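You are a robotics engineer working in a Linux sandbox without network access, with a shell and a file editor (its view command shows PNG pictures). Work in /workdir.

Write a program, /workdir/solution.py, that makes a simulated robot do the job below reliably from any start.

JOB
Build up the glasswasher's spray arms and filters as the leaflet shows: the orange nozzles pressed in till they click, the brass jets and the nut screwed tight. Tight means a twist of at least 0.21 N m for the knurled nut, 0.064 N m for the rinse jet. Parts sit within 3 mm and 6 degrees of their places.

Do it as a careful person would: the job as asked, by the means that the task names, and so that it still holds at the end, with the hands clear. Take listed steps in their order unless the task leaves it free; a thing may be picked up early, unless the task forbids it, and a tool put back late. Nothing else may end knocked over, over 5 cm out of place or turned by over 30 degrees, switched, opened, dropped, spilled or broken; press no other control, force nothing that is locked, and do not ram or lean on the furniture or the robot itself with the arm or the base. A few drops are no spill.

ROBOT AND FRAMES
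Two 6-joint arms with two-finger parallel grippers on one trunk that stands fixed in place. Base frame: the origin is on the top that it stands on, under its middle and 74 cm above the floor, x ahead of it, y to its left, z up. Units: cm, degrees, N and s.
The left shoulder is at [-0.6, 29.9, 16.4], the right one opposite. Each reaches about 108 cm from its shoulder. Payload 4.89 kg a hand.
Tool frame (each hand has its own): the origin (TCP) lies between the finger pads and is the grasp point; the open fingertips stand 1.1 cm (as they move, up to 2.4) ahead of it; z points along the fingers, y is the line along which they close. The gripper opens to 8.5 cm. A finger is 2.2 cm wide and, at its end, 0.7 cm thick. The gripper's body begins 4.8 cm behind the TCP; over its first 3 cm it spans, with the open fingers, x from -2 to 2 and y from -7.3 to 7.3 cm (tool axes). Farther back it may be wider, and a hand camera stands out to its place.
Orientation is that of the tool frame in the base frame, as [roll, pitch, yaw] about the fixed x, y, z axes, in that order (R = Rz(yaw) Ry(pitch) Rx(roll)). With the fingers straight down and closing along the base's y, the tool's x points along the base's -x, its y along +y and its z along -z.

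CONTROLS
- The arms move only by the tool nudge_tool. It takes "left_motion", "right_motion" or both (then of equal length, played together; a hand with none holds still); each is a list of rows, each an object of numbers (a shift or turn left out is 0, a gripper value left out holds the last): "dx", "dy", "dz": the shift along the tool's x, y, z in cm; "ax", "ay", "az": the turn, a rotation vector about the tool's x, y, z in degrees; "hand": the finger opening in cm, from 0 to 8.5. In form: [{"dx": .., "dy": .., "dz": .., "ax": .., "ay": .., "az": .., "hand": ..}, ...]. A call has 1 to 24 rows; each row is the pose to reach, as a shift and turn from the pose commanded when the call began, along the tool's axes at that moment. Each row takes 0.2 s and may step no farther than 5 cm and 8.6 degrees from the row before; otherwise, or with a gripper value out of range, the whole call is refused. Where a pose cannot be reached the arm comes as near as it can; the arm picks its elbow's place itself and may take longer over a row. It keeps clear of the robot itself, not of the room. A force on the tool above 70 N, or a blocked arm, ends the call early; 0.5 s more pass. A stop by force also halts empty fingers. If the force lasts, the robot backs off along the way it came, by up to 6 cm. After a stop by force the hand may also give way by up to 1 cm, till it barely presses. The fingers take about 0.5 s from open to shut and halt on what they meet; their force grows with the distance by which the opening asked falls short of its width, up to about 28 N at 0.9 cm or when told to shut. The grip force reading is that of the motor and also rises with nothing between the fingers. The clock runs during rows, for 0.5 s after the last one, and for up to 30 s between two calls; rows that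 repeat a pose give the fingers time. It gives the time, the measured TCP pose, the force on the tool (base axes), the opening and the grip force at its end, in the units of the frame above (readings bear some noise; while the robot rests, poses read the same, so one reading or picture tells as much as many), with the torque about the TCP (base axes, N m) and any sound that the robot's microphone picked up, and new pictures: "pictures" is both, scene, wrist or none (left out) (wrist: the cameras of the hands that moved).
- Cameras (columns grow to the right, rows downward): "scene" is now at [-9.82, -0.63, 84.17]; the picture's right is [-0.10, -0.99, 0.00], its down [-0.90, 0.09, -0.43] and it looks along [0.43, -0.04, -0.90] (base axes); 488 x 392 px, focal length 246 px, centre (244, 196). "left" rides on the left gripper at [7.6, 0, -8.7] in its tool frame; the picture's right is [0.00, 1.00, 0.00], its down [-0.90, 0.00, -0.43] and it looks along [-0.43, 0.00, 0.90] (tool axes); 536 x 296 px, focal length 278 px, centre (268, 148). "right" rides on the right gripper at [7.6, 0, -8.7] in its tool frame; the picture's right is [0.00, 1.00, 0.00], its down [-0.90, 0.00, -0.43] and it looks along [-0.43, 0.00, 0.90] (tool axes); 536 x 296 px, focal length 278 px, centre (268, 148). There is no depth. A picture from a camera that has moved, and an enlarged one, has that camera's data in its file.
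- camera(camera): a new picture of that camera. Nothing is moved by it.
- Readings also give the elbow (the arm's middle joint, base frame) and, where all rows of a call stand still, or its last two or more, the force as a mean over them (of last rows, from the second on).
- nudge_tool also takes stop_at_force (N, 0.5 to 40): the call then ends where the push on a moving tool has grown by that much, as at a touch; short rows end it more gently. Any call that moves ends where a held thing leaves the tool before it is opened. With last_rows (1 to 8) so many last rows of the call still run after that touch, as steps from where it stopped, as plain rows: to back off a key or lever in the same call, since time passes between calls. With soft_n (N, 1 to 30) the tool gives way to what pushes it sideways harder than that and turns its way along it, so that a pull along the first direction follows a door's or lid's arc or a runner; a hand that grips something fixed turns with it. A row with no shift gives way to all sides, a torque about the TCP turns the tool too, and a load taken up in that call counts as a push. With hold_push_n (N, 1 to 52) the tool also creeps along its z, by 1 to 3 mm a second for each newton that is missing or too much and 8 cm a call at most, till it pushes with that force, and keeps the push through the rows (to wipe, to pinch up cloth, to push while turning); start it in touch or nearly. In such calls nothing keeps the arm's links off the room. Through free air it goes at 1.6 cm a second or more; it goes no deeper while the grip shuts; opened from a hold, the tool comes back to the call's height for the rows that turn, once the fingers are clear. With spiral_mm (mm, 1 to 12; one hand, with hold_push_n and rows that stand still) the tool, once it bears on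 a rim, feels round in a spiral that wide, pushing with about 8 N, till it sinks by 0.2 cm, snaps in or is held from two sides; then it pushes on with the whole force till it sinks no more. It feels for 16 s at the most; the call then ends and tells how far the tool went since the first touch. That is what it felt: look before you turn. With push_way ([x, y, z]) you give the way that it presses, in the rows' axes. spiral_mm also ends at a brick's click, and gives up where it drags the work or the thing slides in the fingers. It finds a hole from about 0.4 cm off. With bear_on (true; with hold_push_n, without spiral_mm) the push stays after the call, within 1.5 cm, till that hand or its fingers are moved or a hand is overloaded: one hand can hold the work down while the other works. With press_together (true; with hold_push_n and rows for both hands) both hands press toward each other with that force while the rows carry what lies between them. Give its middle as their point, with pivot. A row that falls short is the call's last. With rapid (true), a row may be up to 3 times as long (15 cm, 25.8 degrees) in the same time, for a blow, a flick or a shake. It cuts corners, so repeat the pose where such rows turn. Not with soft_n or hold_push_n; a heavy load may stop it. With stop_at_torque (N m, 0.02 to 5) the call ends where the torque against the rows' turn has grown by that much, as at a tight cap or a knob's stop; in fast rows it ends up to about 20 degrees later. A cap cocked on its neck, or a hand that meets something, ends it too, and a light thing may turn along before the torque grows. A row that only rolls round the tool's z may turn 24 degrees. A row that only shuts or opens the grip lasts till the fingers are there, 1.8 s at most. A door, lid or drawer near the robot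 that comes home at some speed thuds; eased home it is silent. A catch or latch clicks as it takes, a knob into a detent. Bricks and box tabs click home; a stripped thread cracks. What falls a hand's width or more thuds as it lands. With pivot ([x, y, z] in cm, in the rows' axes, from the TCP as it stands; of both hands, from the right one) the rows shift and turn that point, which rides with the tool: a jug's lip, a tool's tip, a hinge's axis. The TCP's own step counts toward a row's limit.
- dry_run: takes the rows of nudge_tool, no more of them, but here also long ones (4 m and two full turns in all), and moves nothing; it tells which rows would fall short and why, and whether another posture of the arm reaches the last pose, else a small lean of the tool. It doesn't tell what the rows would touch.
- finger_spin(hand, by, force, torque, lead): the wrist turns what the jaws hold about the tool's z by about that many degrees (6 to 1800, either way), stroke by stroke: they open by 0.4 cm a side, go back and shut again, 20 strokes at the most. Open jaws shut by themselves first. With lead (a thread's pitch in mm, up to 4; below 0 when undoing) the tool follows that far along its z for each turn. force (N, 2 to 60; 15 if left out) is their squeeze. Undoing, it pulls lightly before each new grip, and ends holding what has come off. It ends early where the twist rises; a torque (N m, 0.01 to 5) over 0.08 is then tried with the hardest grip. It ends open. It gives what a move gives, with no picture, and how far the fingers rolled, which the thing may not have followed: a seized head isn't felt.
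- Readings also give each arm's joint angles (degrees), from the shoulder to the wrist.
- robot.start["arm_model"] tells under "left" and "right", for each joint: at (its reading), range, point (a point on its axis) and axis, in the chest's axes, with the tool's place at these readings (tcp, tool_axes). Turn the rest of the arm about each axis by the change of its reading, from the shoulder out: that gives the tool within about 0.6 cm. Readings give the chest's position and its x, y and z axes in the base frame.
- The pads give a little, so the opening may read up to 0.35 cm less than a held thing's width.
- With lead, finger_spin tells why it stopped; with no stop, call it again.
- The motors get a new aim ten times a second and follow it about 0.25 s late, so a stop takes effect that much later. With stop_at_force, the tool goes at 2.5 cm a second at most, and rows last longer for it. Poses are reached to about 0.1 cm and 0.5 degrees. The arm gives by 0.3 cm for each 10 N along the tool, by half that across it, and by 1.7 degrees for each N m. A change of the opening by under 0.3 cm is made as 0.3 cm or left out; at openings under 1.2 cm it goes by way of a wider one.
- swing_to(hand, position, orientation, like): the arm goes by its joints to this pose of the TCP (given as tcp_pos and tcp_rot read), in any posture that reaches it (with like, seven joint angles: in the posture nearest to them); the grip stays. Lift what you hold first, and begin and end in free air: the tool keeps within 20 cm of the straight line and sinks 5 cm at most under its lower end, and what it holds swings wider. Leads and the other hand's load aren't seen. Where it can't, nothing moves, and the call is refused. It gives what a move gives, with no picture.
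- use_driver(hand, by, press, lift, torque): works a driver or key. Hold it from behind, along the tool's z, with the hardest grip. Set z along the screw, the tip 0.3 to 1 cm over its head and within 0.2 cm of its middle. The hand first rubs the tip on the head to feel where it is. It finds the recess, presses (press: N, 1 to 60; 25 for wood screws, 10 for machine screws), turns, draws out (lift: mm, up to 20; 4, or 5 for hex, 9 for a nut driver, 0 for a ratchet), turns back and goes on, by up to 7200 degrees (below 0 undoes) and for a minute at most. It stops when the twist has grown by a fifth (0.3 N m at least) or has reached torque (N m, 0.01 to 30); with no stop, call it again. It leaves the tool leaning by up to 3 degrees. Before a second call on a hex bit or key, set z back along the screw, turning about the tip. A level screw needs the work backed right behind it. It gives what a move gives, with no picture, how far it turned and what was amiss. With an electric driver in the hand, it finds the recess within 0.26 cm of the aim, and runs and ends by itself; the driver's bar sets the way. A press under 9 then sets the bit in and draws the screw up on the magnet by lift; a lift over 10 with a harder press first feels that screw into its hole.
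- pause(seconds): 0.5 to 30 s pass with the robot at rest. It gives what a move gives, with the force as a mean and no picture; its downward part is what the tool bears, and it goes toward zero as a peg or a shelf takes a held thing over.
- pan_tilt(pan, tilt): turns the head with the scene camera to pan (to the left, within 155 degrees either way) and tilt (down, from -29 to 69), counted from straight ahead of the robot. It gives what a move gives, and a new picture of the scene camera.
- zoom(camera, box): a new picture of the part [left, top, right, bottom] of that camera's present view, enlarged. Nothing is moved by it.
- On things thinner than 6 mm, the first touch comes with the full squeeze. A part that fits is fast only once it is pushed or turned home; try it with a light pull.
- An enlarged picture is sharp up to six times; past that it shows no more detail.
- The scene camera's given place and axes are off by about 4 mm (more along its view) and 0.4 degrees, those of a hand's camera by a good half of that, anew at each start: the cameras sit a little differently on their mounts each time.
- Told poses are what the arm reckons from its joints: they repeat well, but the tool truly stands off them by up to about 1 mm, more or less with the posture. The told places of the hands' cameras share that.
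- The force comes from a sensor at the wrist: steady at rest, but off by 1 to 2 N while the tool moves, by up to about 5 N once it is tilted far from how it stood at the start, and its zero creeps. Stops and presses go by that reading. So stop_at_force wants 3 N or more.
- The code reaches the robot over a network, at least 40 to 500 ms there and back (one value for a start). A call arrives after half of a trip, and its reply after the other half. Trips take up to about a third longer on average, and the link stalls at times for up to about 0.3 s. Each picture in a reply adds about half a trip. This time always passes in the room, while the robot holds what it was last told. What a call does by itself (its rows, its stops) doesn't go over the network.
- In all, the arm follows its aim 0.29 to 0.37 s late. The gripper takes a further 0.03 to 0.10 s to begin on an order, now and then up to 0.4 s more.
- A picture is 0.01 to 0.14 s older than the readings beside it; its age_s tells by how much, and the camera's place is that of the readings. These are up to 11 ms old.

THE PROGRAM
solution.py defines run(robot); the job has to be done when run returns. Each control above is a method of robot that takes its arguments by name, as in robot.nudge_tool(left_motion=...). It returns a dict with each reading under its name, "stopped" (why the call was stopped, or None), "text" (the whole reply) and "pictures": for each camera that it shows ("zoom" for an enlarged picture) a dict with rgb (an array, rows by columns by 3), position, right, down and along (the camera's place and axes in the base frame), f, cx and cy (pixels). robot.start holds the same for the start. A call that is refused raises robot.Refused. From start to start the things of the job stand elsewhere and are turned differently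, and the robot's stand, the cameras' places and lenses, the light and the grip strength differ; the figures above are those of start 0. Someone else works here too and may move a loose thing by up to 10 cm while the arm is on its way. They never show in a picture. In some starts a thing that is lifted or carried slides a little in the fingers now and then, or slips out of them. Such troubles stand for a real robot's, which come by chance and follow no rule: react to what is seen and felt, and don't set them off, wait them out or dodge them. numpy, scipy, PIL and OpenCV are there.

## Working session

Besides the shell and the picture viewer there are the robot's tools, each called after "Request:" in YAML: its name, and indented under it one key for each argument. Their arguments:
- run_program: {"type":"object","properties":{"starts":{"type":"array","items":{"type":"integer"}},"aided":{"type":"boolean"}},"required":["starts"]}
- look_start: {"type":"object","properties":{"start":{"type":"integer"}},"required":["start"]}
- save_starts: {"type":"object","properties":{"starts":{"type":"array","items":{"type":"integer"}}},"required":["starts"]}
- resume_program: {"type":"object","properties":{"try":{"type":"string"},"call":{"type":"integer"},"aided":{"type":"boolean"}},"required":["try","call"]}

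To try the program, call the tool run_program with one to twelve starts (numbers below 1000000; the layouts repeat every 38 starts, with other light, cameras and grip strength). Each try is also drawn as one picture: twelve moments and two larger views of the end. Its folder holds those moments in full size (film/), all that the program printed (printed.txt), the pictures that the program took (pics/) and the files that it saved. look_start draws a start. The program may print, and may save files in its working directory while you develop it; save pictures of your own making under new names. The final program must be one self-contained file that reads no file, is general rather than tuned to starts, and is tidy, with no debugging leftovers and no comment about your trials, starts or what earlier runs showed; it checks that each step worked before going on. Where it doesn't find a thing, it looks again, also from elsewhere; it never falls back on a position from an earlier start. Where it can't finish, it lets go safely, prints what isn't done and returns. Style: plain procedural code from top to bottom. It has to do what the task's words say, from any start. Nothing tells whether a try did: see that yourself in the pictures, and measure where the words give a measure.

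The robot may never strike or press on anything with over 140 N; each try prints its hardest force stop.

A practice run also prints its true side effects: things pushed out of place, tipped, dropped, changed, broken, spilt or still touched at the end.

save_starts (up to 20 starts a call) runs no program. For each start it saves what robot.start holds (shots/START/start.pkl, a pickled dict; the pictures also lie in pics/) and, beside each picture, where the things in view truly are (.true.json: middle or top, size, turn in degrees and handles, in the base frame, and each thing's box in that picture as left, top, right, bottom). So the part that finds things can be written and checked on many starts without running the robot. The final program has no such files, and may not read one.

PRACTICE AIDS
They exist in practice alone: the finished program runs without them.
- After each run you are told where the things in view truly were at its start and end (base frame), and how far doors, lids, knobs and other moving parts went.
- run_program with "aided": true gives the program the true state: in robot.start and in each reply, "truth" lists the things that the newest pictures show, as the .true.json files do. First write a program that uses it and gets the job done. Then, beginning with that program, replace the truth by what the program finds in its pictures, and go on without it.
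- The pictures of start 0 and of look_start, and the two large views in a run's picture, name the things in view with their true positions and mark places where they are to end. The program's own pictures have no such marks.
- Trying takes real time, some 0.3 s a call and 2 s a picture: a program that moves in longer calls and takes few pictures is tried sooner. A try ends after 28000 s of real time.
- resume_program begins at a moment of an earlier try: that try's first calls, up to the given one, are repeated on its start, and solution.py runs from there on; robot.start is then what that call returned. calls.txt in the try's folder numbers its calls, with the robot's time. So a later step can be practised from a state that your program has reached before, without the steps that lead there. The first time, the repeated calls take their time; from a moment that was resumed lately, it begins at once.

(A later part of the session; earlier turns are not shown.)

```bash
cd /workdir; ls; ls dev tmp | head -100; wc -l dev/p*.py; cat dev/p1_model.py
```

```text
__pycache__
dev
pics
runs
shots
solution.py
start0
tmp
dev:
build.sh
dbg.py
dims.py
final.sh
last.py
lib0.py
meas.py
mk.sh
mont.py
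ortho.py
p1_model.py
p2_motion.py
p3_camera.py
p4_vision.py
p5_find.py
p6_plan.py
p7_job.py
p8_run.py
t1.py
t2.py
t3.py
t4.py
t5.py
t6.py
t7.py
t8.py
t9.py
vis.py

tmp:
1.txt
2.txt
a.png
a.py
b.png
b.py
c.py
dev_backup1
dev_backup2
e1.py
e2.py
edit.py
h.py
h2.py
k.py
lay.py
m.png
m1.py
m2.py
m6.png
m7.png
n.py
o0.png
o11.png
o13.png
o16.png
o17.png
o3.png
o5.png
o6.png
o7.png
o8.png
p.py
parts.pkl
plate.pkl
q.py
s.pkl
s.py
s0.png
s1.png
s2.png
s3.png
s_023_start0.png
s_023_start16.png
s_023_start3.png
s_023_start7.png
world0.pkl
world11.pkl
world13.pkl
world16.pkl
world17.pkl
world3.pkl
world5.pkl
world6.pkl
world7.pkl
world8.pkl
  340 dev/p1_model.py
  167 dev/p2_motion.py
  109 dev/p3_camera.py
  217 dev/p4_vision.py
  294 dev/p5_find.py
  214 dev/p6_plan.py
  573 dev/p7_job.py
   15 dev/p8_run.py
 1929 total
"""Build up the glasswasher's spray arms and filters as the leaflet shows.

The head camera finds the parts and the hand cameras measure them, both by fitting
edge models. Every move is planned clear of what was found. Units: cm, degrees, N.
Poses are 4 x 4 matrices; a part's z axis points up when it is in its place.
"""
import itertools
import re

import cv2
import numpy as np
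from scipy import ndimage
from scipy.optimize import linear_sum_assignment
from scipy.spatial import KDTree
from scipy.spatial.transform import Rotation

RANDOM = np.random.default_rng(0)
READ = {}      # the latest readings
HEARD = []     # the snaps and clicks so far
AIM = {}       # hand -> the pose last commanded
AIM_WEIGHT = dict(left=1, right=1)  # on how many readings that pose rests
ASKED = {}     # hand -> the opening last commanded
LENS = {}      # camera -> correction of its told pose
FIRST = {}     # camera -> its first picture
WORLD = {}     # name -> {"kind", "pose"} of all that has been found
HELD = {}      # hand -> (name, pose in the tool's frame)
SEATED = {}    # name -> pose, relative to its place, of a part that has been put there
DONE = set()   # the names of the parts that are home and fast
TRIES = {}     # name -> setbacks so far
REFUTED = []   # (kind, point) where a close look did not find that kind


# ---------------------------------------------------------------- poses

def shift(x=0.0, y=0.0, z=0.0):
    pose = np.eye(4)
    pose[:3, 3] = x, y, z
    return pose


def turn(axis, degrees):
    i, j = {"x": (1, 2), "y": (2, 0), "z": (0, 1)}[axis]
    c, s = np.cos(np.radians(degrees)), np.sin(np.radians(degrees))
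    pose = np.eye(4)
    pose[i, i], pose[i, j], pose[j, i], pose[j, j] = c, -s, s, c
    return pose


def from_twist(twist):
    """The pose of a shift and a rotation vector."""
    pose = shift(*twist[:3])
    pose[:3, :3] = Rotation.from_rotvec(twist[3:], degrees=True).as_matrix()
    return pose


def to_twist(pose):
    return np.r_[pose[:3, 3], Rotation.from_matrix(pose[:3, :3]).as_rotvec(degrees=True)]


def inverse(pose):
    result = np.eye(4)
    result[:3, :3] = pose[:3, :3].T
    result[:3, 3] = -pose[:3, 3] @ pose[:3, :3]
    return result


def carry(pose, points):
    return np.asarray(points, float) @ pose[:3, :3].T + pose[:3, 3]


def length(vectors):
    return np.linalg.norm(vectors, axis=-1)


def angle(a, b):
    return np.degrees(np.arccos(np.clip(a @ b / length(a) / length(b), -1, 1)))


def heading(vector):
    return np.degrees(np.arctan2(vector[1], vector[0]))


def downward(yaw=0.0, tilt=0.0):
    """Fingers down; a tilt above zero leans the gripper's body toward its camera's side."""
    return turn("z", yaw) @ turn("y", 180 - tilt)


# ---------------------------------------------------------------- shapes

def box(low, high, pose=np.eye(4)):
    """A solid is (pose, half sizes, ring radius); a box has a ring radius below zero."""
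    low, high = np.array(low, float), np.array(high, float)
    return pose @ shift(*(low + high) / 2), (high - low) / 2, -1.0


def tube(outer, inner, low, high, x=0.0, y=0.0, pose=np.eye(4)):
    inner = inner or -outer
    half = np.array([(outer - inner) / 2, 1e3, (high - low) / 2])
    return pose @ shift(x, y, (low + high) / 2), half, (outer + inner) / 2


def placed(solids, pose):
    return [(pose @ own, half, ring) for own, half, ring in solids]


def packed(solids):
    poses, halves, rings = (np.array(column) for column in zip(*solids))
    return np.linalg.inv(poses)[:, :3].astype("f4"), halves.astype("f4"), rings.astype("f4")


def distances(points, pack):
    """Signed distance from each point to the nearest solid."""
    inverses, halves, rings = pack
    local = inverses[:, :, :3] @ points.T.astype("f4") + inverses[:, :, 3:]
    round_ = rings >= 0
    local[round_, 0] = np.hypot(local[round_, 0], local[round_, 1]) - rings[round_, None]
    over = np.abs(local) - halves[:, :, None]
    return (np.sqrt((np.maximum(over, 0) ** 2).sum(1)) + np.minimum(over.max(1), 0)).min(0)


def sweep(profile, x=0.0, y=0.0, core=(0.0, 0.0), pose=np.eye(4)):
    """A profile of (radius, height), led round a point or round a rectangle of half sizes core.

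    It runs upward on outer walls; its two ends only give the slopes of the outermost faces.
    """
    return np.array(profile, float), np.array(core, float), pose @ shift(x, y)


def hole_profile(radius, top):
    return [(radius + 1, top), (radius, top), (radius, top - 1)]


def round_shape(profile, tubes):
    """A turned part, from its visible profile and its tubes (outer, inner, low, high)."""
    tubes = np.array(tubes, float)
    return dict(sweeps=[sweep(profile)], solids=[tube(*one) for one in tubes], tubes=tubes,
                radius=tubes[:, 0].max(), low=tubes[:, 2].min(), high=tubes[:, 3].max())


def ring_shape(outer, inner, height, c=0.05, d=0.1):
    loop = [(inner + d, 0), (outer - c, 0), (outer, c), (outer, height - c), (outer - c, height),
            (inner + d, height), (inner, height - d), (inner, d)]
    return round_shape(loop + loop[:2], [(outer, inner, 0, height)])


def plug_shape(head, c, peg, depth, d, dot):
    profile = [(0, -depth), (peg - d, -depth), (peg, d - depth), (peg, 0), (head, 0), (head, 1.4 - c),
               (head - c, 1.4), (0, 1.4)]
    shape = round_shape(profile, [(head, 0, 0, 1.4), (peg, 0, -depth, 0)])
    shape["sweeps"].append(sweep([(0.5, 1.4), (dot, 1.4), (0, 1.4)]))
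    return shape


def arm_shape(half_width, thick, hub, hub_half, corner, holes, bore):
    sweeps = [sweep([(0, 0), (1.0, 0), (1.0, thick), (0, thick)], core=(11.0, half_width - 1.0)),
              sweep([(corner, thick - 1), (corner, hub), (0, hub)], core=(hub_half - corner, half_width - corner)),
              sweep(hole_profile(0.02, hub), core=(0.78, 0.78))]
    sweeps += [sweep(hole_profile(bore, thick), x) for x in holes]
    solids = [box((-12, -half_width, 0), (12, half_width, thick)),
              box((-hub_half, -half_width, 0), (hub_half, half_width, hub))]
    return dict(sweeps=sweeps, solids=solids, radius=half_width, low=0.0, high=hub, holes=holes, thick=thick)


BOARD_TOP, PLATE_TOP, HUB_TOP, SQUARE_TOP, THREAD_TOP = 1.2, 3.4, 5.4, 13.0, 15.4
CUP_SEAT, PIPE_SEAT = (-5.2, 9.5), (-6.6, -11.5)
SOCKETS = ([(-10.7, 12.0 - 4.8 * i) for i in range(6)]
           + [(x, y) for x in (-10.0, -4.5) for y in (-19.0, -24.5)])
TRAY = box((-15, 38, -3), (14, 70, 3))     # beside the board, with tarts on it
LEAFLET_FACE = shift(-9.65) @ turn("y", 27)

SHAPES = {
    "board": dict(
        sweeps=[sweep([(0, 0.15), (0.1, 0.15), (0.1, BOARD_TOP - 0.2), (0, BOARD_TOP - 0.2)], core=(13.9, 35.9))],
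        solids=[box((-14, -36, 0), (14, 36, BOARD_TOP)), tube(0.8, 0, 0, 2.8, 9.0, -17.8)]
        + [tube(0.9, 0, 0, 2.2, x, y) for x, y in SOCKETS]),
    "leaflet": dict(
        sweeps=[sweep([(0.1, -0.3), (0.1, 0), (0, 0)], -14.85, core=(14.75, 20.9),
                      pose=LEAFLET_FACE @ turn("y", 90) @ turn("x", 180))],
        solids=[box((0, -21, -3), (9, 21, 29.7), LEAFLET_FACE), box((3, -21, -3), (10, 21, 24))]),
    "plate": dict(
        sweeps=[sweep([(1.5, 0), (1.5, PLATE_TOP - 0.05), (0, PLATE_TOP)], core=(7.5, 12.5)),
                sweep(hole_profile(2.49, PLATE_TOP - 0.02), *CUP_SEAT),
                sweep(hole_profile(1.27, PLATE_TOP - 0.02), *PIPE_SEAT),
                sweep([(3, PLATE_TOP), (2.39, PLATE_TOP), (2.39, HUB_TOP - 0.15), (2.24, HUB_TOP), (0, HUB_TOP)]),
                sweep([(1, HUB_TOP), (0.02, HUB_TOP), (0.02, SQUARE_TOP - 0.3), (-0.16, SQUARE_TOP),
                       (-0.5, SQUARE_TOP)], core=(0.76, 0.76)),
                sweep([(0.6, SQUARE_TOP), (0.38, SQUARE_TOP), (0.38, THREAD_TOP - 0.28), (0.27, THREAD_TOP),
                       (0, THREAD_TOP)])],
        solids=[box((-9, -14, 0), (9, 14, PLATE_TOP)), tube(2.4, 0, 0, HUB_TOP),
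                box((-0.75, -0.75, 0), (0.75, 0.75, SQUARE_TOP - 0.1)), tube(0.4, 0, 0, THREAD_TOP)]),
    "overflow pipe": ring_shape(1.2, 0.86, 9.0, 0.12, 0.01),
    "filter cup": round_shape([(0, 0), (2.15, 0), (2.4, 0.25), (2.4, 0.7), (2.4, 3.2), (2.4, 3.8), (2.19, 3.8),
                               (2.035, 3.65), (2.035, 1)], [(2.4, 2.035, 0, 3.8), (2.4, 0, 0, 0.3)]),
    "fine sieve": round_shape([(0, 0), (1.75, 0), (2.0, 0.25), (2.0, 0.6), (0.65, 0.6), (0.65, 4.05), (0.5, 4.2),
                               (0, 4.2)], [(2.0, 0, 0, 0.6), (0.65, 0, 0, 4.2)]),
    "bearing ring": ring_shape(2.1, 1.165, 1.0),
    "wash arm": arm_shape(1.5, 1.6, 2.4, 1.88, 0.6, (-10.7, -7.6, -4.5, 4.5, 7.6, 10.7), 0.5),
    "wash nozzle": plug_shape(0.8, 0.185, 0.5, 0.9, 0.13, 0.27),
    "spacer sleeve": ring_shape(1.645, 1.17, 2.2),
    "rinse arm": arm_shape(1.2, 1.4, 2.0, 1.7, 0.4, (-10.5, -5.8, 5.8, 10.5), 0.39),
    "thrust washer": ring_shape(1.4, 0.44, 1.0),
    "knurled nut": round_shape([(0, 0.63), (1.56, 0.63), (1.56, 1.82), (1.48, 1.9), (0.425, 1.9), (0.425, 1)],
                               [(1.56, 0.425, 0.63, 1.9), (1.1, 0.425, 0, 0.63)]),
    "rinse jet": plug_shape(0.87, 0.12, 0.38, 0.5, 0.1, 0.14),
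}


# ---------------------------------------------------------------- the robot's body

SIDE = {"left": -1, "right": 1}
OTHER = {"left": "right", "right": "left"}
JOINT_LOW = np.array([-165, -90, 8, -60, 10, -170])
JOINT_HIGH = np.array([165, 105, 158, 265, 165, 170])
PARKED = np.array([40.0, -35, 70, 35, 90, 40])
CAMERA = shift(7.6, 0, -8.7) @ turn("y", -25.5) @ turn("z", 90)
SHOULDERS = [tube(7.6, 0, 0, 23, 6, 42), tube(7.6, 0, 0, 23, 6, -42)]
ROOM = [box((-40, -90, -9), (90, 90, 0)),                     # the table
        box((66, -90, 0), (90, 90, 120)),                     # the window
        box((18, -90, 0), (90, -59, 120)),                    # the shelf
        box((40, 48, 0), (90, 90, 30)),                       # the next job's things
        tube(5.5, 0, 0, 10), box((0, -2.7, 7), (7.7, 2.7, 10.5)),
        tube(2.0, 0, 0, 80, pose=shift(0, 0, 10) @ turn("y", -11))] + SHOULDERS


def arm_frames(hand, q):
    """Frames at the shoulder, the elbow, the first wrist joint and the tool."""
    side = SIDE[hand]
    shoulder = shift(6, -42 * side, 16.4) @ turn("z", side * q[0]) @ turn("y", q[1])
    elbow = shoulder @ shift(z=42.5) @ turn("y", q[2])
    wrist = elbow @ shift(z=39.2) @ turn("y", -q[3])
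    tool = (wrist @ shift(10, 13.4 * side) @ turn("x", side * (90 - q[4])) @ turn("y", 180)
            @ turn("z", side * q[5]) @ shift(z=24.2))
    return shoulder, elbow, wrist, tool


def joints_for(hand, tool):
    """The joint angles that reach a pose with the elbow up, or None."""
    side = SIDE[hand]
    wrist = carry(tool, (0, 0, -24.2)) - (6, -42 * side, 16.4)
    radius = length(wrist[:2])
    if radius < 16:
        return None
    swing = heading(wrist) - side * np.degrees(np.arcsin(13.4 / radius))
    m = turn("z", -swing) @ tool @ turn("y", 180)
    pitch, roll, spin = np.degrees([np.arctan2(m[0, 2], m[2, 2]), np.arcsin(np.clip(-m[1, 2], -1, 1)),
                                    np.arctan2(m[1, 0], m[1, 1])])
    x, _, z = carry(turn("z", -swing), wrist) - carry(turn("y", pitch), (10, 0, 0))
    bend = (x * x + z * z - 42.5 ** 2 - 39.2 ** 2) / (2 * 42.5 * 39.2)
    if abs(bend) > 1:
        return None
    elbow = np.degrees(np.arccos(bend))
    lift = np.degrees(np.arctan2(x, z) - np.arctan2(39.2 * np.sqrt(1 - bend ** 2), 42.5 + 39.2 * bend))
    q = np.array([side * swing, lift, elbow, lift + elbow - pitch, 90 - side * roll, -side * spin])
    return q if (q > JOINT_LOW).all() and (q < JOINT_HIGH).all() else None


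def joints_now(hand):
    return np.delete(READ[hand + "_joint angles"], 2)


def tool_now(hand):
    pose = shift(*READ[hand + "_tcp_pos"])
    pose[:3, :3] = Rotation.from_euler("xyz", READ[hand + "_tcp_rot"], degrees=True).as_matrix()
    return pose


def fingertip(opening):
    """How far the fingertips stand ahead of the TCP."""
    return np.sqrt(5.75 ** 2 - (opening / 2 - 0.55) ** 2) - 3.3


def finger_solids(opening):
    tip, half = fingertip(opening), opening / 2
    finger = [box((-1.1, half, tip - 1.3), (1.1, half + 0.7, tip)),
              box((-1.3, half, tip - 6), (1.3, half + 1.5, tip - 1.3))]
    return finger + placed(finger, turn("z", 180))


def hand_balls(opening):
    """Balls (x, y, z, radius with a margin) that cover the gripper, in the tool's frame."""
    tip, half = fingertip(opening), opening / 2
    balls = [(x, half + y, tip - z, 0.04) for x in (-1.1, -0.37, 0.37, 1.1)
             for y, z in ((0, 0), (0.7, 0), (0, 0.7), (0.7, 0.7), (1.4, 1.4), (0, 1.6), (1.4, 2.5), (0, 2.7),
                          (1.4, 3.6))]
    balls += [(0, half + 1.3, tip - 5.1, 2.0), (0, 5.0 + half / 5, -5.6, 2.2), (0, 4.8 + half / 5, -7.8, 2.2),
              (0, (half + 6) / 2, -4.3, 2.0), (0, 1.1, -6.9, 2.2), (0, 2.8, -6.9, 2.2), (0, 1.8, -9.2, 2.7),
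              (-4.1, 0.6, -9.8, 2.2), (-4.1, 0.6, -11.4, 2.2)]
    balls += [(x, -y, z, r) for x, y, z, r in balls]
    balls += [(7.9, 0, -10.3, 3.0), (5, 0, -12, 2.0), (0, 0, -12, 4.4), (0, 0, -15, 4.6), (0, 0, -18.5, 5.0),
              (0, 0, -22, 5.2), (0, 0, -26, 5.4)]
    return np.array(balls)


def arm_balls(hand, q):
    """Balls over the forearm and the wrist, and the upper arm as a solid."""
    side = SIDE[hand]
    shoulder, elbow, wrist, _ = arm_frames(hand, q)
    centres = np.r_[carry(elbow, [(0, 0, z) for z in (0, 7, 14, 21, 27, 33, 39)]),
                    carry(wrist, [(0, 6.5 * side, 0), (-2, 13.4 * side, 0), (4, 13.4 * side, 0)])]
    upper = [tube(5.4, 0, 0, 42.5, 0, 13.8 * side, shoulder),
             tube(6.2, 0, 0, 21, pose=shoulder @ turn("x", -90 * side))]
    return np.c_[centres, np.full(len(centres), 5.6)], upper


def moved_balls(pose, balls):
    return np.c_[carry(pose, balls[:, :3]), balls[:, 3]]


def part_balls(kind):
    shape = SHAPES[kind]
    if "holes" in shape:
        return np.array([(x, 0, 1.2, 1.8) for x in np.linspace(-11, 11, 12)])
    return np.array([(outer * np.cos(a), outer * np.sin(a), z, 0.0) for outer, _, low, high in shape["tubes"]
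                     for a in np.arange(12) * np.pi / 6 for z in np.linspace(low, high, int(high - low) // 2 + 2)])


def obstacles(hand, without=(), idle=PARKED):
    """All that this hand and its arm must keep clear of, with the other arm at the angles idle."""
    solids = list(ROOM)
    skipped = set(without) | {name for name, _ in HELD.values()}
    for name, thing in WORLD.items():
        if name not in skipped:
            solids += placed(SHAPES[thing["kind"]]["solids"], thing["pose"])
    if "board" in WORLD:
        solids += placed([TRAY], WORLD["board"]["pose"])
    shoulder, elbow, _, tool = arm_frames(OTHER[hand], idle)
    solids += arm_balls(OTHER[hand], idle)[1] + [tube(6, 0, -6, 45, pose=elbow), tube(10, 0, -30, 2, pose=tool)]
    return packed(solids)


def clearance(hand, tool, balls, pack, q=None):
    """The least gap round the gripper's balls and its arm at a pose; below zero where it won't do."""
    q = joints_for(hand, tool) if q is None else q
    if q is None:
        return -99.0
    arm, upper = arm_balls(hand, q)
    gripper = moved_balls(tool, balls)
    every = np.r_[gripper, arm]
    return min((distances(every[:, :3], pack) - every[:, 3]).min(),
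               (distances(gripper[:, :3], packed(upper)) - gripper[:, 3]).min() - 0.5)
```

```bash
cd /workdir; cat dev/p2_motion.py dev/p3_camera.py
```

```text
# ---------------------------------------------------------------- moving

class Setback(Exception):
    """A step did not go as planned and has to be tried afresh."""


def note(reply):
    READ.update(reply)
    HEARD.extend(re.findall(r"heard:.*(snap|click)", reply.get("text", "")))
    return reply


def opening_now(hand):
    return float(np.clip(READ[hand + "_gripper_width"], 0, 8.5))


def grips_something(hand):
    return opening_now(hand) > ASKED[hand] + 0.5


def resync(hand):
    """Take the measured pose for the commanded one, after a call that left it unknown."""
    AIM[hand], AIM_WEIGHT[hand] = tool_now(hand), 1


def send(robot, hand, poses, opening=None, **options):
    """One call of the arm through these poses."""
    start, back = AIM[hand], inverse(AIM[hand])
    rows = [dict(zip(("dx", "dy", "dz", "ax", "ay", "az"), map(float, to_twist(back @ pose)))) for pose in poses]
    if opening is not None:
        ASKED[hand] = rows[0]["hand"] = float(np.clip(opening, 0, 8.5))
    reply = note(robot.nudge_tool(**{hand + "_motion": rows}, **options))
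    AIM[hand] = poses[-1]
    if reply["stopped"] and "stop_at_force" in options:
        way = (poses[-1] - start)[:3, 3]
        AIM[hand] = shift(*way * ((tool_now(hand) - start)[:3, 3] @ way) / (way @ way + 1e-9)) @ start
    elif reply["stopped"] or "hold_push_n" in options:
        resync(hand)
    trace(hand, poses, opening, options, reply)  #D
    if hand in HELD and not grips_something(hand):
        raise Setback("the %s slipped from the fingers" % PARTS[HELD[hand][0]])
    return reply


def line(start, end, step=4.0):
    twist = to_twist(inverse(start) @ end)
    count = int(max(length(twist[:3]) / step, length(twist[3:]) / 7.0)) + 1
    return [start @ from_twist(twist * (i + 1) / count) for i in range(count)]


def follow(robot, hand, poses):
    """Move through free air; the readings, averaged over moves, keep the commanded pose known."""
    poses = poses + poses[-1:]
    for first in range(0, len(poses), 22):
        reply = send(robot, hand, poses[first:first + 22])
        if reply["stopped"]:
            raise Setback("a move was stopped: %s" % reply["stopped"])
    error = to_twist(inverse(AIM[hand]) @ tool_now(hand))
    if length(error[:3]) > 0.25 or length(error[3:]) > 1:
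        log("resync", hand, rd(error))  #D
        return resync(hand)
    AIM_WEIGHT[hand] = min(AIM_WEIGHT[hand] + 1, 6)
    AIM[hand] = AIM[hand] @ from_twist(error / AIM_WEIGHT[hand])


def slide(robot, hand, goal, step=4.0):
    follow(robot, hand, line(AIM[hand], goal, step))


def feel_toward(robot, hand, goal, force, step):
    """Move slowly toward a pose; tells whether a push of that force ended the move."""
    poses = line(AIM[hand], goal, step) + [goal]
    return any(send(robot, hand, poses[first:first + 24], stop_at_force=force)["stopped"]
               for first in range(0, len(poses), 24))


def line_up(robot, hand, goal, tip):
    """Bring a point of the tool to where it is at the goal: the arm moves in steps of 1 mm, a lean does the rest."""
    for _ in range(3):
        actual = tool_now(hand)
        miss = (carry(goal, tip) - carry(actual, tip)) * (1, 1, 0)
        if length(miss) < 0.025:
            break
        lever = carry(actual, tip) - actual[:3, 3]
        lean = np.clip(np.degrees(np.cross(lever, miss) / (lever @ lever)), -1.2, 1.2)
        pose = from_twist(np.r_[0, 0, 0, lean]) @ AIM[hand]
        pose[:3, 3] = np.r_[np.clip(actual[:2, 3], goal[:2, 3] - 0.06, goal[:2, 3] + 0.06), goal[2, 3]]
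        send(robot, hand, [pose] * 3)
    log("  line up", rd(miss[:2], 3))  #D


def joint_path(hand, start, end, fineness=1):
    count = int(np.abs(end - start).max() / 7.0) + 1
    while True:
        poses = [arm_frames(hand, q)[3] for q in np.linspace(start, end, count + 1)]
        worst = max(max(length(a[:3, 3] - b[:3, 3]) / 4.5,
                        np.degrees(np.arccos(min(1, (np.sum(a[:3, :3] * b[:3, :3]) - 1) / 2))) / 7.8)
                    for a, b in zip(poses, poses[1:]))
        if worst <= 1:
            return np.linspace(start, end, count * fineness + 1)[1:]
        count = int(count * worst) + 1


def carried_balls(hand, opening):
    balls = hand_balls(opening)
    if hand in HELD:
        name, in_hand = HELD[hand]
        balls = np.r_[balls, moved_balls(in_hand, part_balls(WORLD[name]["kind"]))]
    return balls


def route(hand, goal):
    """Joint angles of way points to the goal, as low and direct as there is room for."""
    balls, pack = carried_balls(hand, opening_now(hand)), obstacles(hand, idle=joints_now(OTHER[hand]))
    ends = [joints_now(hand), goal]
    tools = [arm_frames(hand, q)[3] for q in ends]
    gaps = [clearance(hand, tool, balls, pack, q) for tool, q in zip(tools, ends)]

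    def free(start, end):
        for q in RANDOM.permutation(joint_path(hand, start, end, 3)):
            tool = arm_frames(hand, q)[3]
            wanted = min(1.5, *(gap - 0.2 + 0.15 * length(tool[:3, 3] - near[:3, 3]) for gap, near in zip(gaps, tools)))
            if clearance(hand, tool, balls, pack, q) < wanted:
                return False
        return True

    lowest = min(tool[2, 3] for tool in tools)
    for attempt in range(400):
        height = lowest + (3 * attempt if attempt < 9 else RANDOM.uniform(0, 32))
        stray = 0 if attempt < 9 else min(8.0, attempt / 10)
        ways = [shift(*RANDOM.normal(0, stray, 2), max(0, height - tool[2, 3])) @ tool for tool in tools]
        ways = [joints_for(hand, way) if length(way[:3, 3] - tool[:3, 3]) > 0.1 else q
                for way, tool, q in zip(ways, tools, ends)]
        if attempt >= 9 and attempt % 2:
            middle = shift(RANDOM.uniform(18, 42), RANDOM.uniform(-30, 30), max(height, 18))
            ways.insert(1, joints_for(hand, middle @ downward(RANDOM.uniform(-180, 180))))
        ways = ends[:1] + [q for q in ways if q is not None] + ends[1:]
        legs = [(a, b) for a, b in zip(ways, ways[1:]) if np.abs(a - b).max() > 0]
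        if all(free(a, b) for a, b in legs):
            return legs
    raise Setback("no free way for the %s arm" % hand)


def swing(robot, hand, goal):
    poses = [arm_frames(hand, q)[3] for a, b in route(hand, goal) for q in joint_path(hand, a, b)]
    follow(robot, hand, line(AIM[hand], poses[0]) + poses[1:])
    if np.abs(joints_now(hand) - goal).max() > 8:
        raise Setback("the %s arm fell short" % hand)


def park(robot, hand):
    if np.abs(joints_now(hand) - PARKED).max() > 8:
        swing(robot, hand, PARKED)


def travel(robot, hand, goal):
    park(robot, OTHER[hand])
    q = joints_for(hand, goal)
    if q is None:
        raise Setback("a pose is out of reach")
    swing(robot, hand, q)


def set_fingers(robot, hand, opening):
    send(robot, hand, [AIM[hand]] * 2, opening)


# ---------------------------------------------------------------- taking pictures

def as_view(picture, camera):
    pose = shift(*picture["position"])
    pose[:3, :3] = np.column_stack([picture["right"], picture["down"], picture["along"]])
    return dict(rgb=np.asarray(picture["rgb"], "f4"), told=pose, camera=camera, f=picture["f"],
                centre=np.array([picture["cx"], picture["cy"]]) - 0.5)


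def eye_pose(view):
    return view["told"] @ LENS.get(view["camera"], np.eye(4))


def project(view, points):
    seen = carry(inverse(eye_pose(view)), points)
    return view["centre"] + view["f"] * seen[..., :2] / np.maximum(seen[..., 2:], 0.1)


def at_height(view, pixels, height):
    """Where the rays through these pixels meet a level plane."""
    eye = eye_pose(view)
    flat = (np.asarray(pixels, float) - view["centre"]) / view["f"]
    rays = flat @ eye[:3, :2].T + eye[:3, 2]
    return eye[:3, 3] + rays * (height - eye[2, 3]) / np.minimum(rays[..., 2:], -1e-3)


def enlarge(robot, camera, box_):
    picture = robot.zoom(camera=camera, box=[float(v) for v in box_])["pictures"]["zoom"]
    return as_view(picture, camera)


def close_up(robot, hand, point, radius):
    """A hand camera's picture of all within a radius of a point."""
    whole = FIRST[hand]
    seen = carry(inverse(tool_now(hand) @ CAMERA @ LENS.get(hand, np.eye(4))), point)
    size = np.array(whole["rgb"].shape[1::-1])
    half = size / 2 * np.clip(2 * whole["f"] * radius / seen[2] / size[1], 1 / 6, 1)
    middle = np.clip(size / 2 + whole["f"] * seen[:2] / seen[2], half, size - half)
    view = enlarge(robot, hand, np.r_[middle - half, middle + half])
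    view["blockers"] = placed(finger_solids(opening_now(hand)), tool_now(hand))
    return view


def overview(robot):
    """The table from the head, pieced together from enlarged pictures, with both arms out of the way."""
    for hand in SIDE:
        park(robot, hand)
    whole = as_view(note(robot.pan_tilt(pan=0, tilt=66))["pictures"]["scene"], "scene")
    size = np.array(whole["rgb"].shape[1::-1])
    corners = project(whole, [(x, y, 0) for x in (6, 64) for y in (-52, 46)])
    low, high = np.maximum(corners.min(0), 0).astype(int), np.minimum(corners.max(0), size).astype(int)
    tile = size // 6
    centre = (whole["centre"] + 0.5 - low) * 6 - 0.5
    columns, rows = np.meshgrid(*(np.arange(n, dtype="f4") for n in (high - low) * 6))
    total, weights = np.zeros(rows.shape + (3,), "f4"), np.full(rows.shape, 1e-6, "f4")
    counts = np.ceil((high - low) / (tile - 3)).astype(int)
    for left in np.linspace(low[0], high[0] - tile[0], counts[0]).astype(int):
        for top in np.linspace(low[1], high[1] - tile[1], counts[1]).astype(int):
            piece = enlarge(robot, "scene", (left, top, left + tile[0], top + tile[1]))
            small = whole["rgb"][top:top + tile[1], left:left + tile[0]]
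            ratios = (small + 1) / (cv2.resize(piece["rgb"], tuple(tile), interpolation=cv2.INTER_AREA) + 1)
            scale = piece["f"] / whole["f"] / 6
            u, v = ((grid - c) * scale + own for grid, c, own in zip((columns, rows), centre, piece["centre"]))
            weight = np.clip(np.minimum(np.minimum(u, size[0] - 1 - u), np.minimum(v, size[1] - 1 - v)), 0, 20)
            shown = cv2.remap(piece["rgb"], u.astype("f4"), v.astype("f4"), cv2.INTER_LINEAR)
            total += shown * np.median(ratios, (0, 1)) * weight[..., None]
            weights += weight
    return dict(whole, rgb=total / weights[..., None], f=whole["f"] * 6, centre=centre, whole=whole)


def looking_at(point, yaw, tilt, distance):
    """The tool's pose that has a point in the middle of its camera's picture."""
    return shift(*point) @ downward(yaw, tilt) @ shift(*-carry(CAMERA, (0, 0, distance)))


def unrest(name):
    """A chance cost that grows with each setback, so that the next try goes another way."""
    return RANDOM.uniform(0, min(2.0, TRIES.get(name, 0) / 2))


def viewpoints(hand, point, name=None, distance=19.0):
    """Two free poses from which the hand's camera sees a point from well apart, as (cost, poses)."""
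    balls, pack = carried_balls(hand, opening_now(hand)), obstacles(hand)
    sight = obstacles(hand, without=[name])
    options = []
    for tilt, extra in ((0, 0), (0, 6), (-20, 3), (20, 3), (35, 6)):
        for yaw in range(0, 360, 20):
            tool = looking_at(point, yaw, tilt, distance + extra)
            if clearance(hand, tool, balls, pack) < 1.0:
                continue
            eye, q = (tool @ CAMERA)[:3, 3], joints_for(hand, tool)
            ray = np.linspace(point + (0, 0, 0.8), eye, 20)[2:]
            hidden = min(distances(ray, sight).min(), distances(ray, packed(arm_balls(hand, q)[1])).min()) < 0.8
            cost = abs(tilt) / 20 + extra / 6 + abs(q[5]) / 120 + 4 * hidden + 2 * unrest(name)
            options.append((cost, tool, eye - point))
    pairs = [(a[0] + b[0] + max(0, 36 - angle(a[2], b[2])) / 4, [a[1], b[1]])
             for i, a in enumerate(options) for b in options[:i] if angle(a[2], b[2]) > 15]
    return min(pairs, key=lambda pair: pair[0], default=(99, []))


def look_round(robot, point, radius, distance, name=None, favoured=None):
    """Move the better placed hand to two sides of a point, and give a close picture at each."""
    options = {hand: viewpoints(hand, point, name, distance) for hand in SIDE if hand not in HELD}
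    hand = min(options, key=lambda either: options[either][0] + 3 * (either != favoured))
    for tool in options[hand][1]:
        travel(robot, hand, tool)
        yield close_up(robot, hand, point, radius)
```

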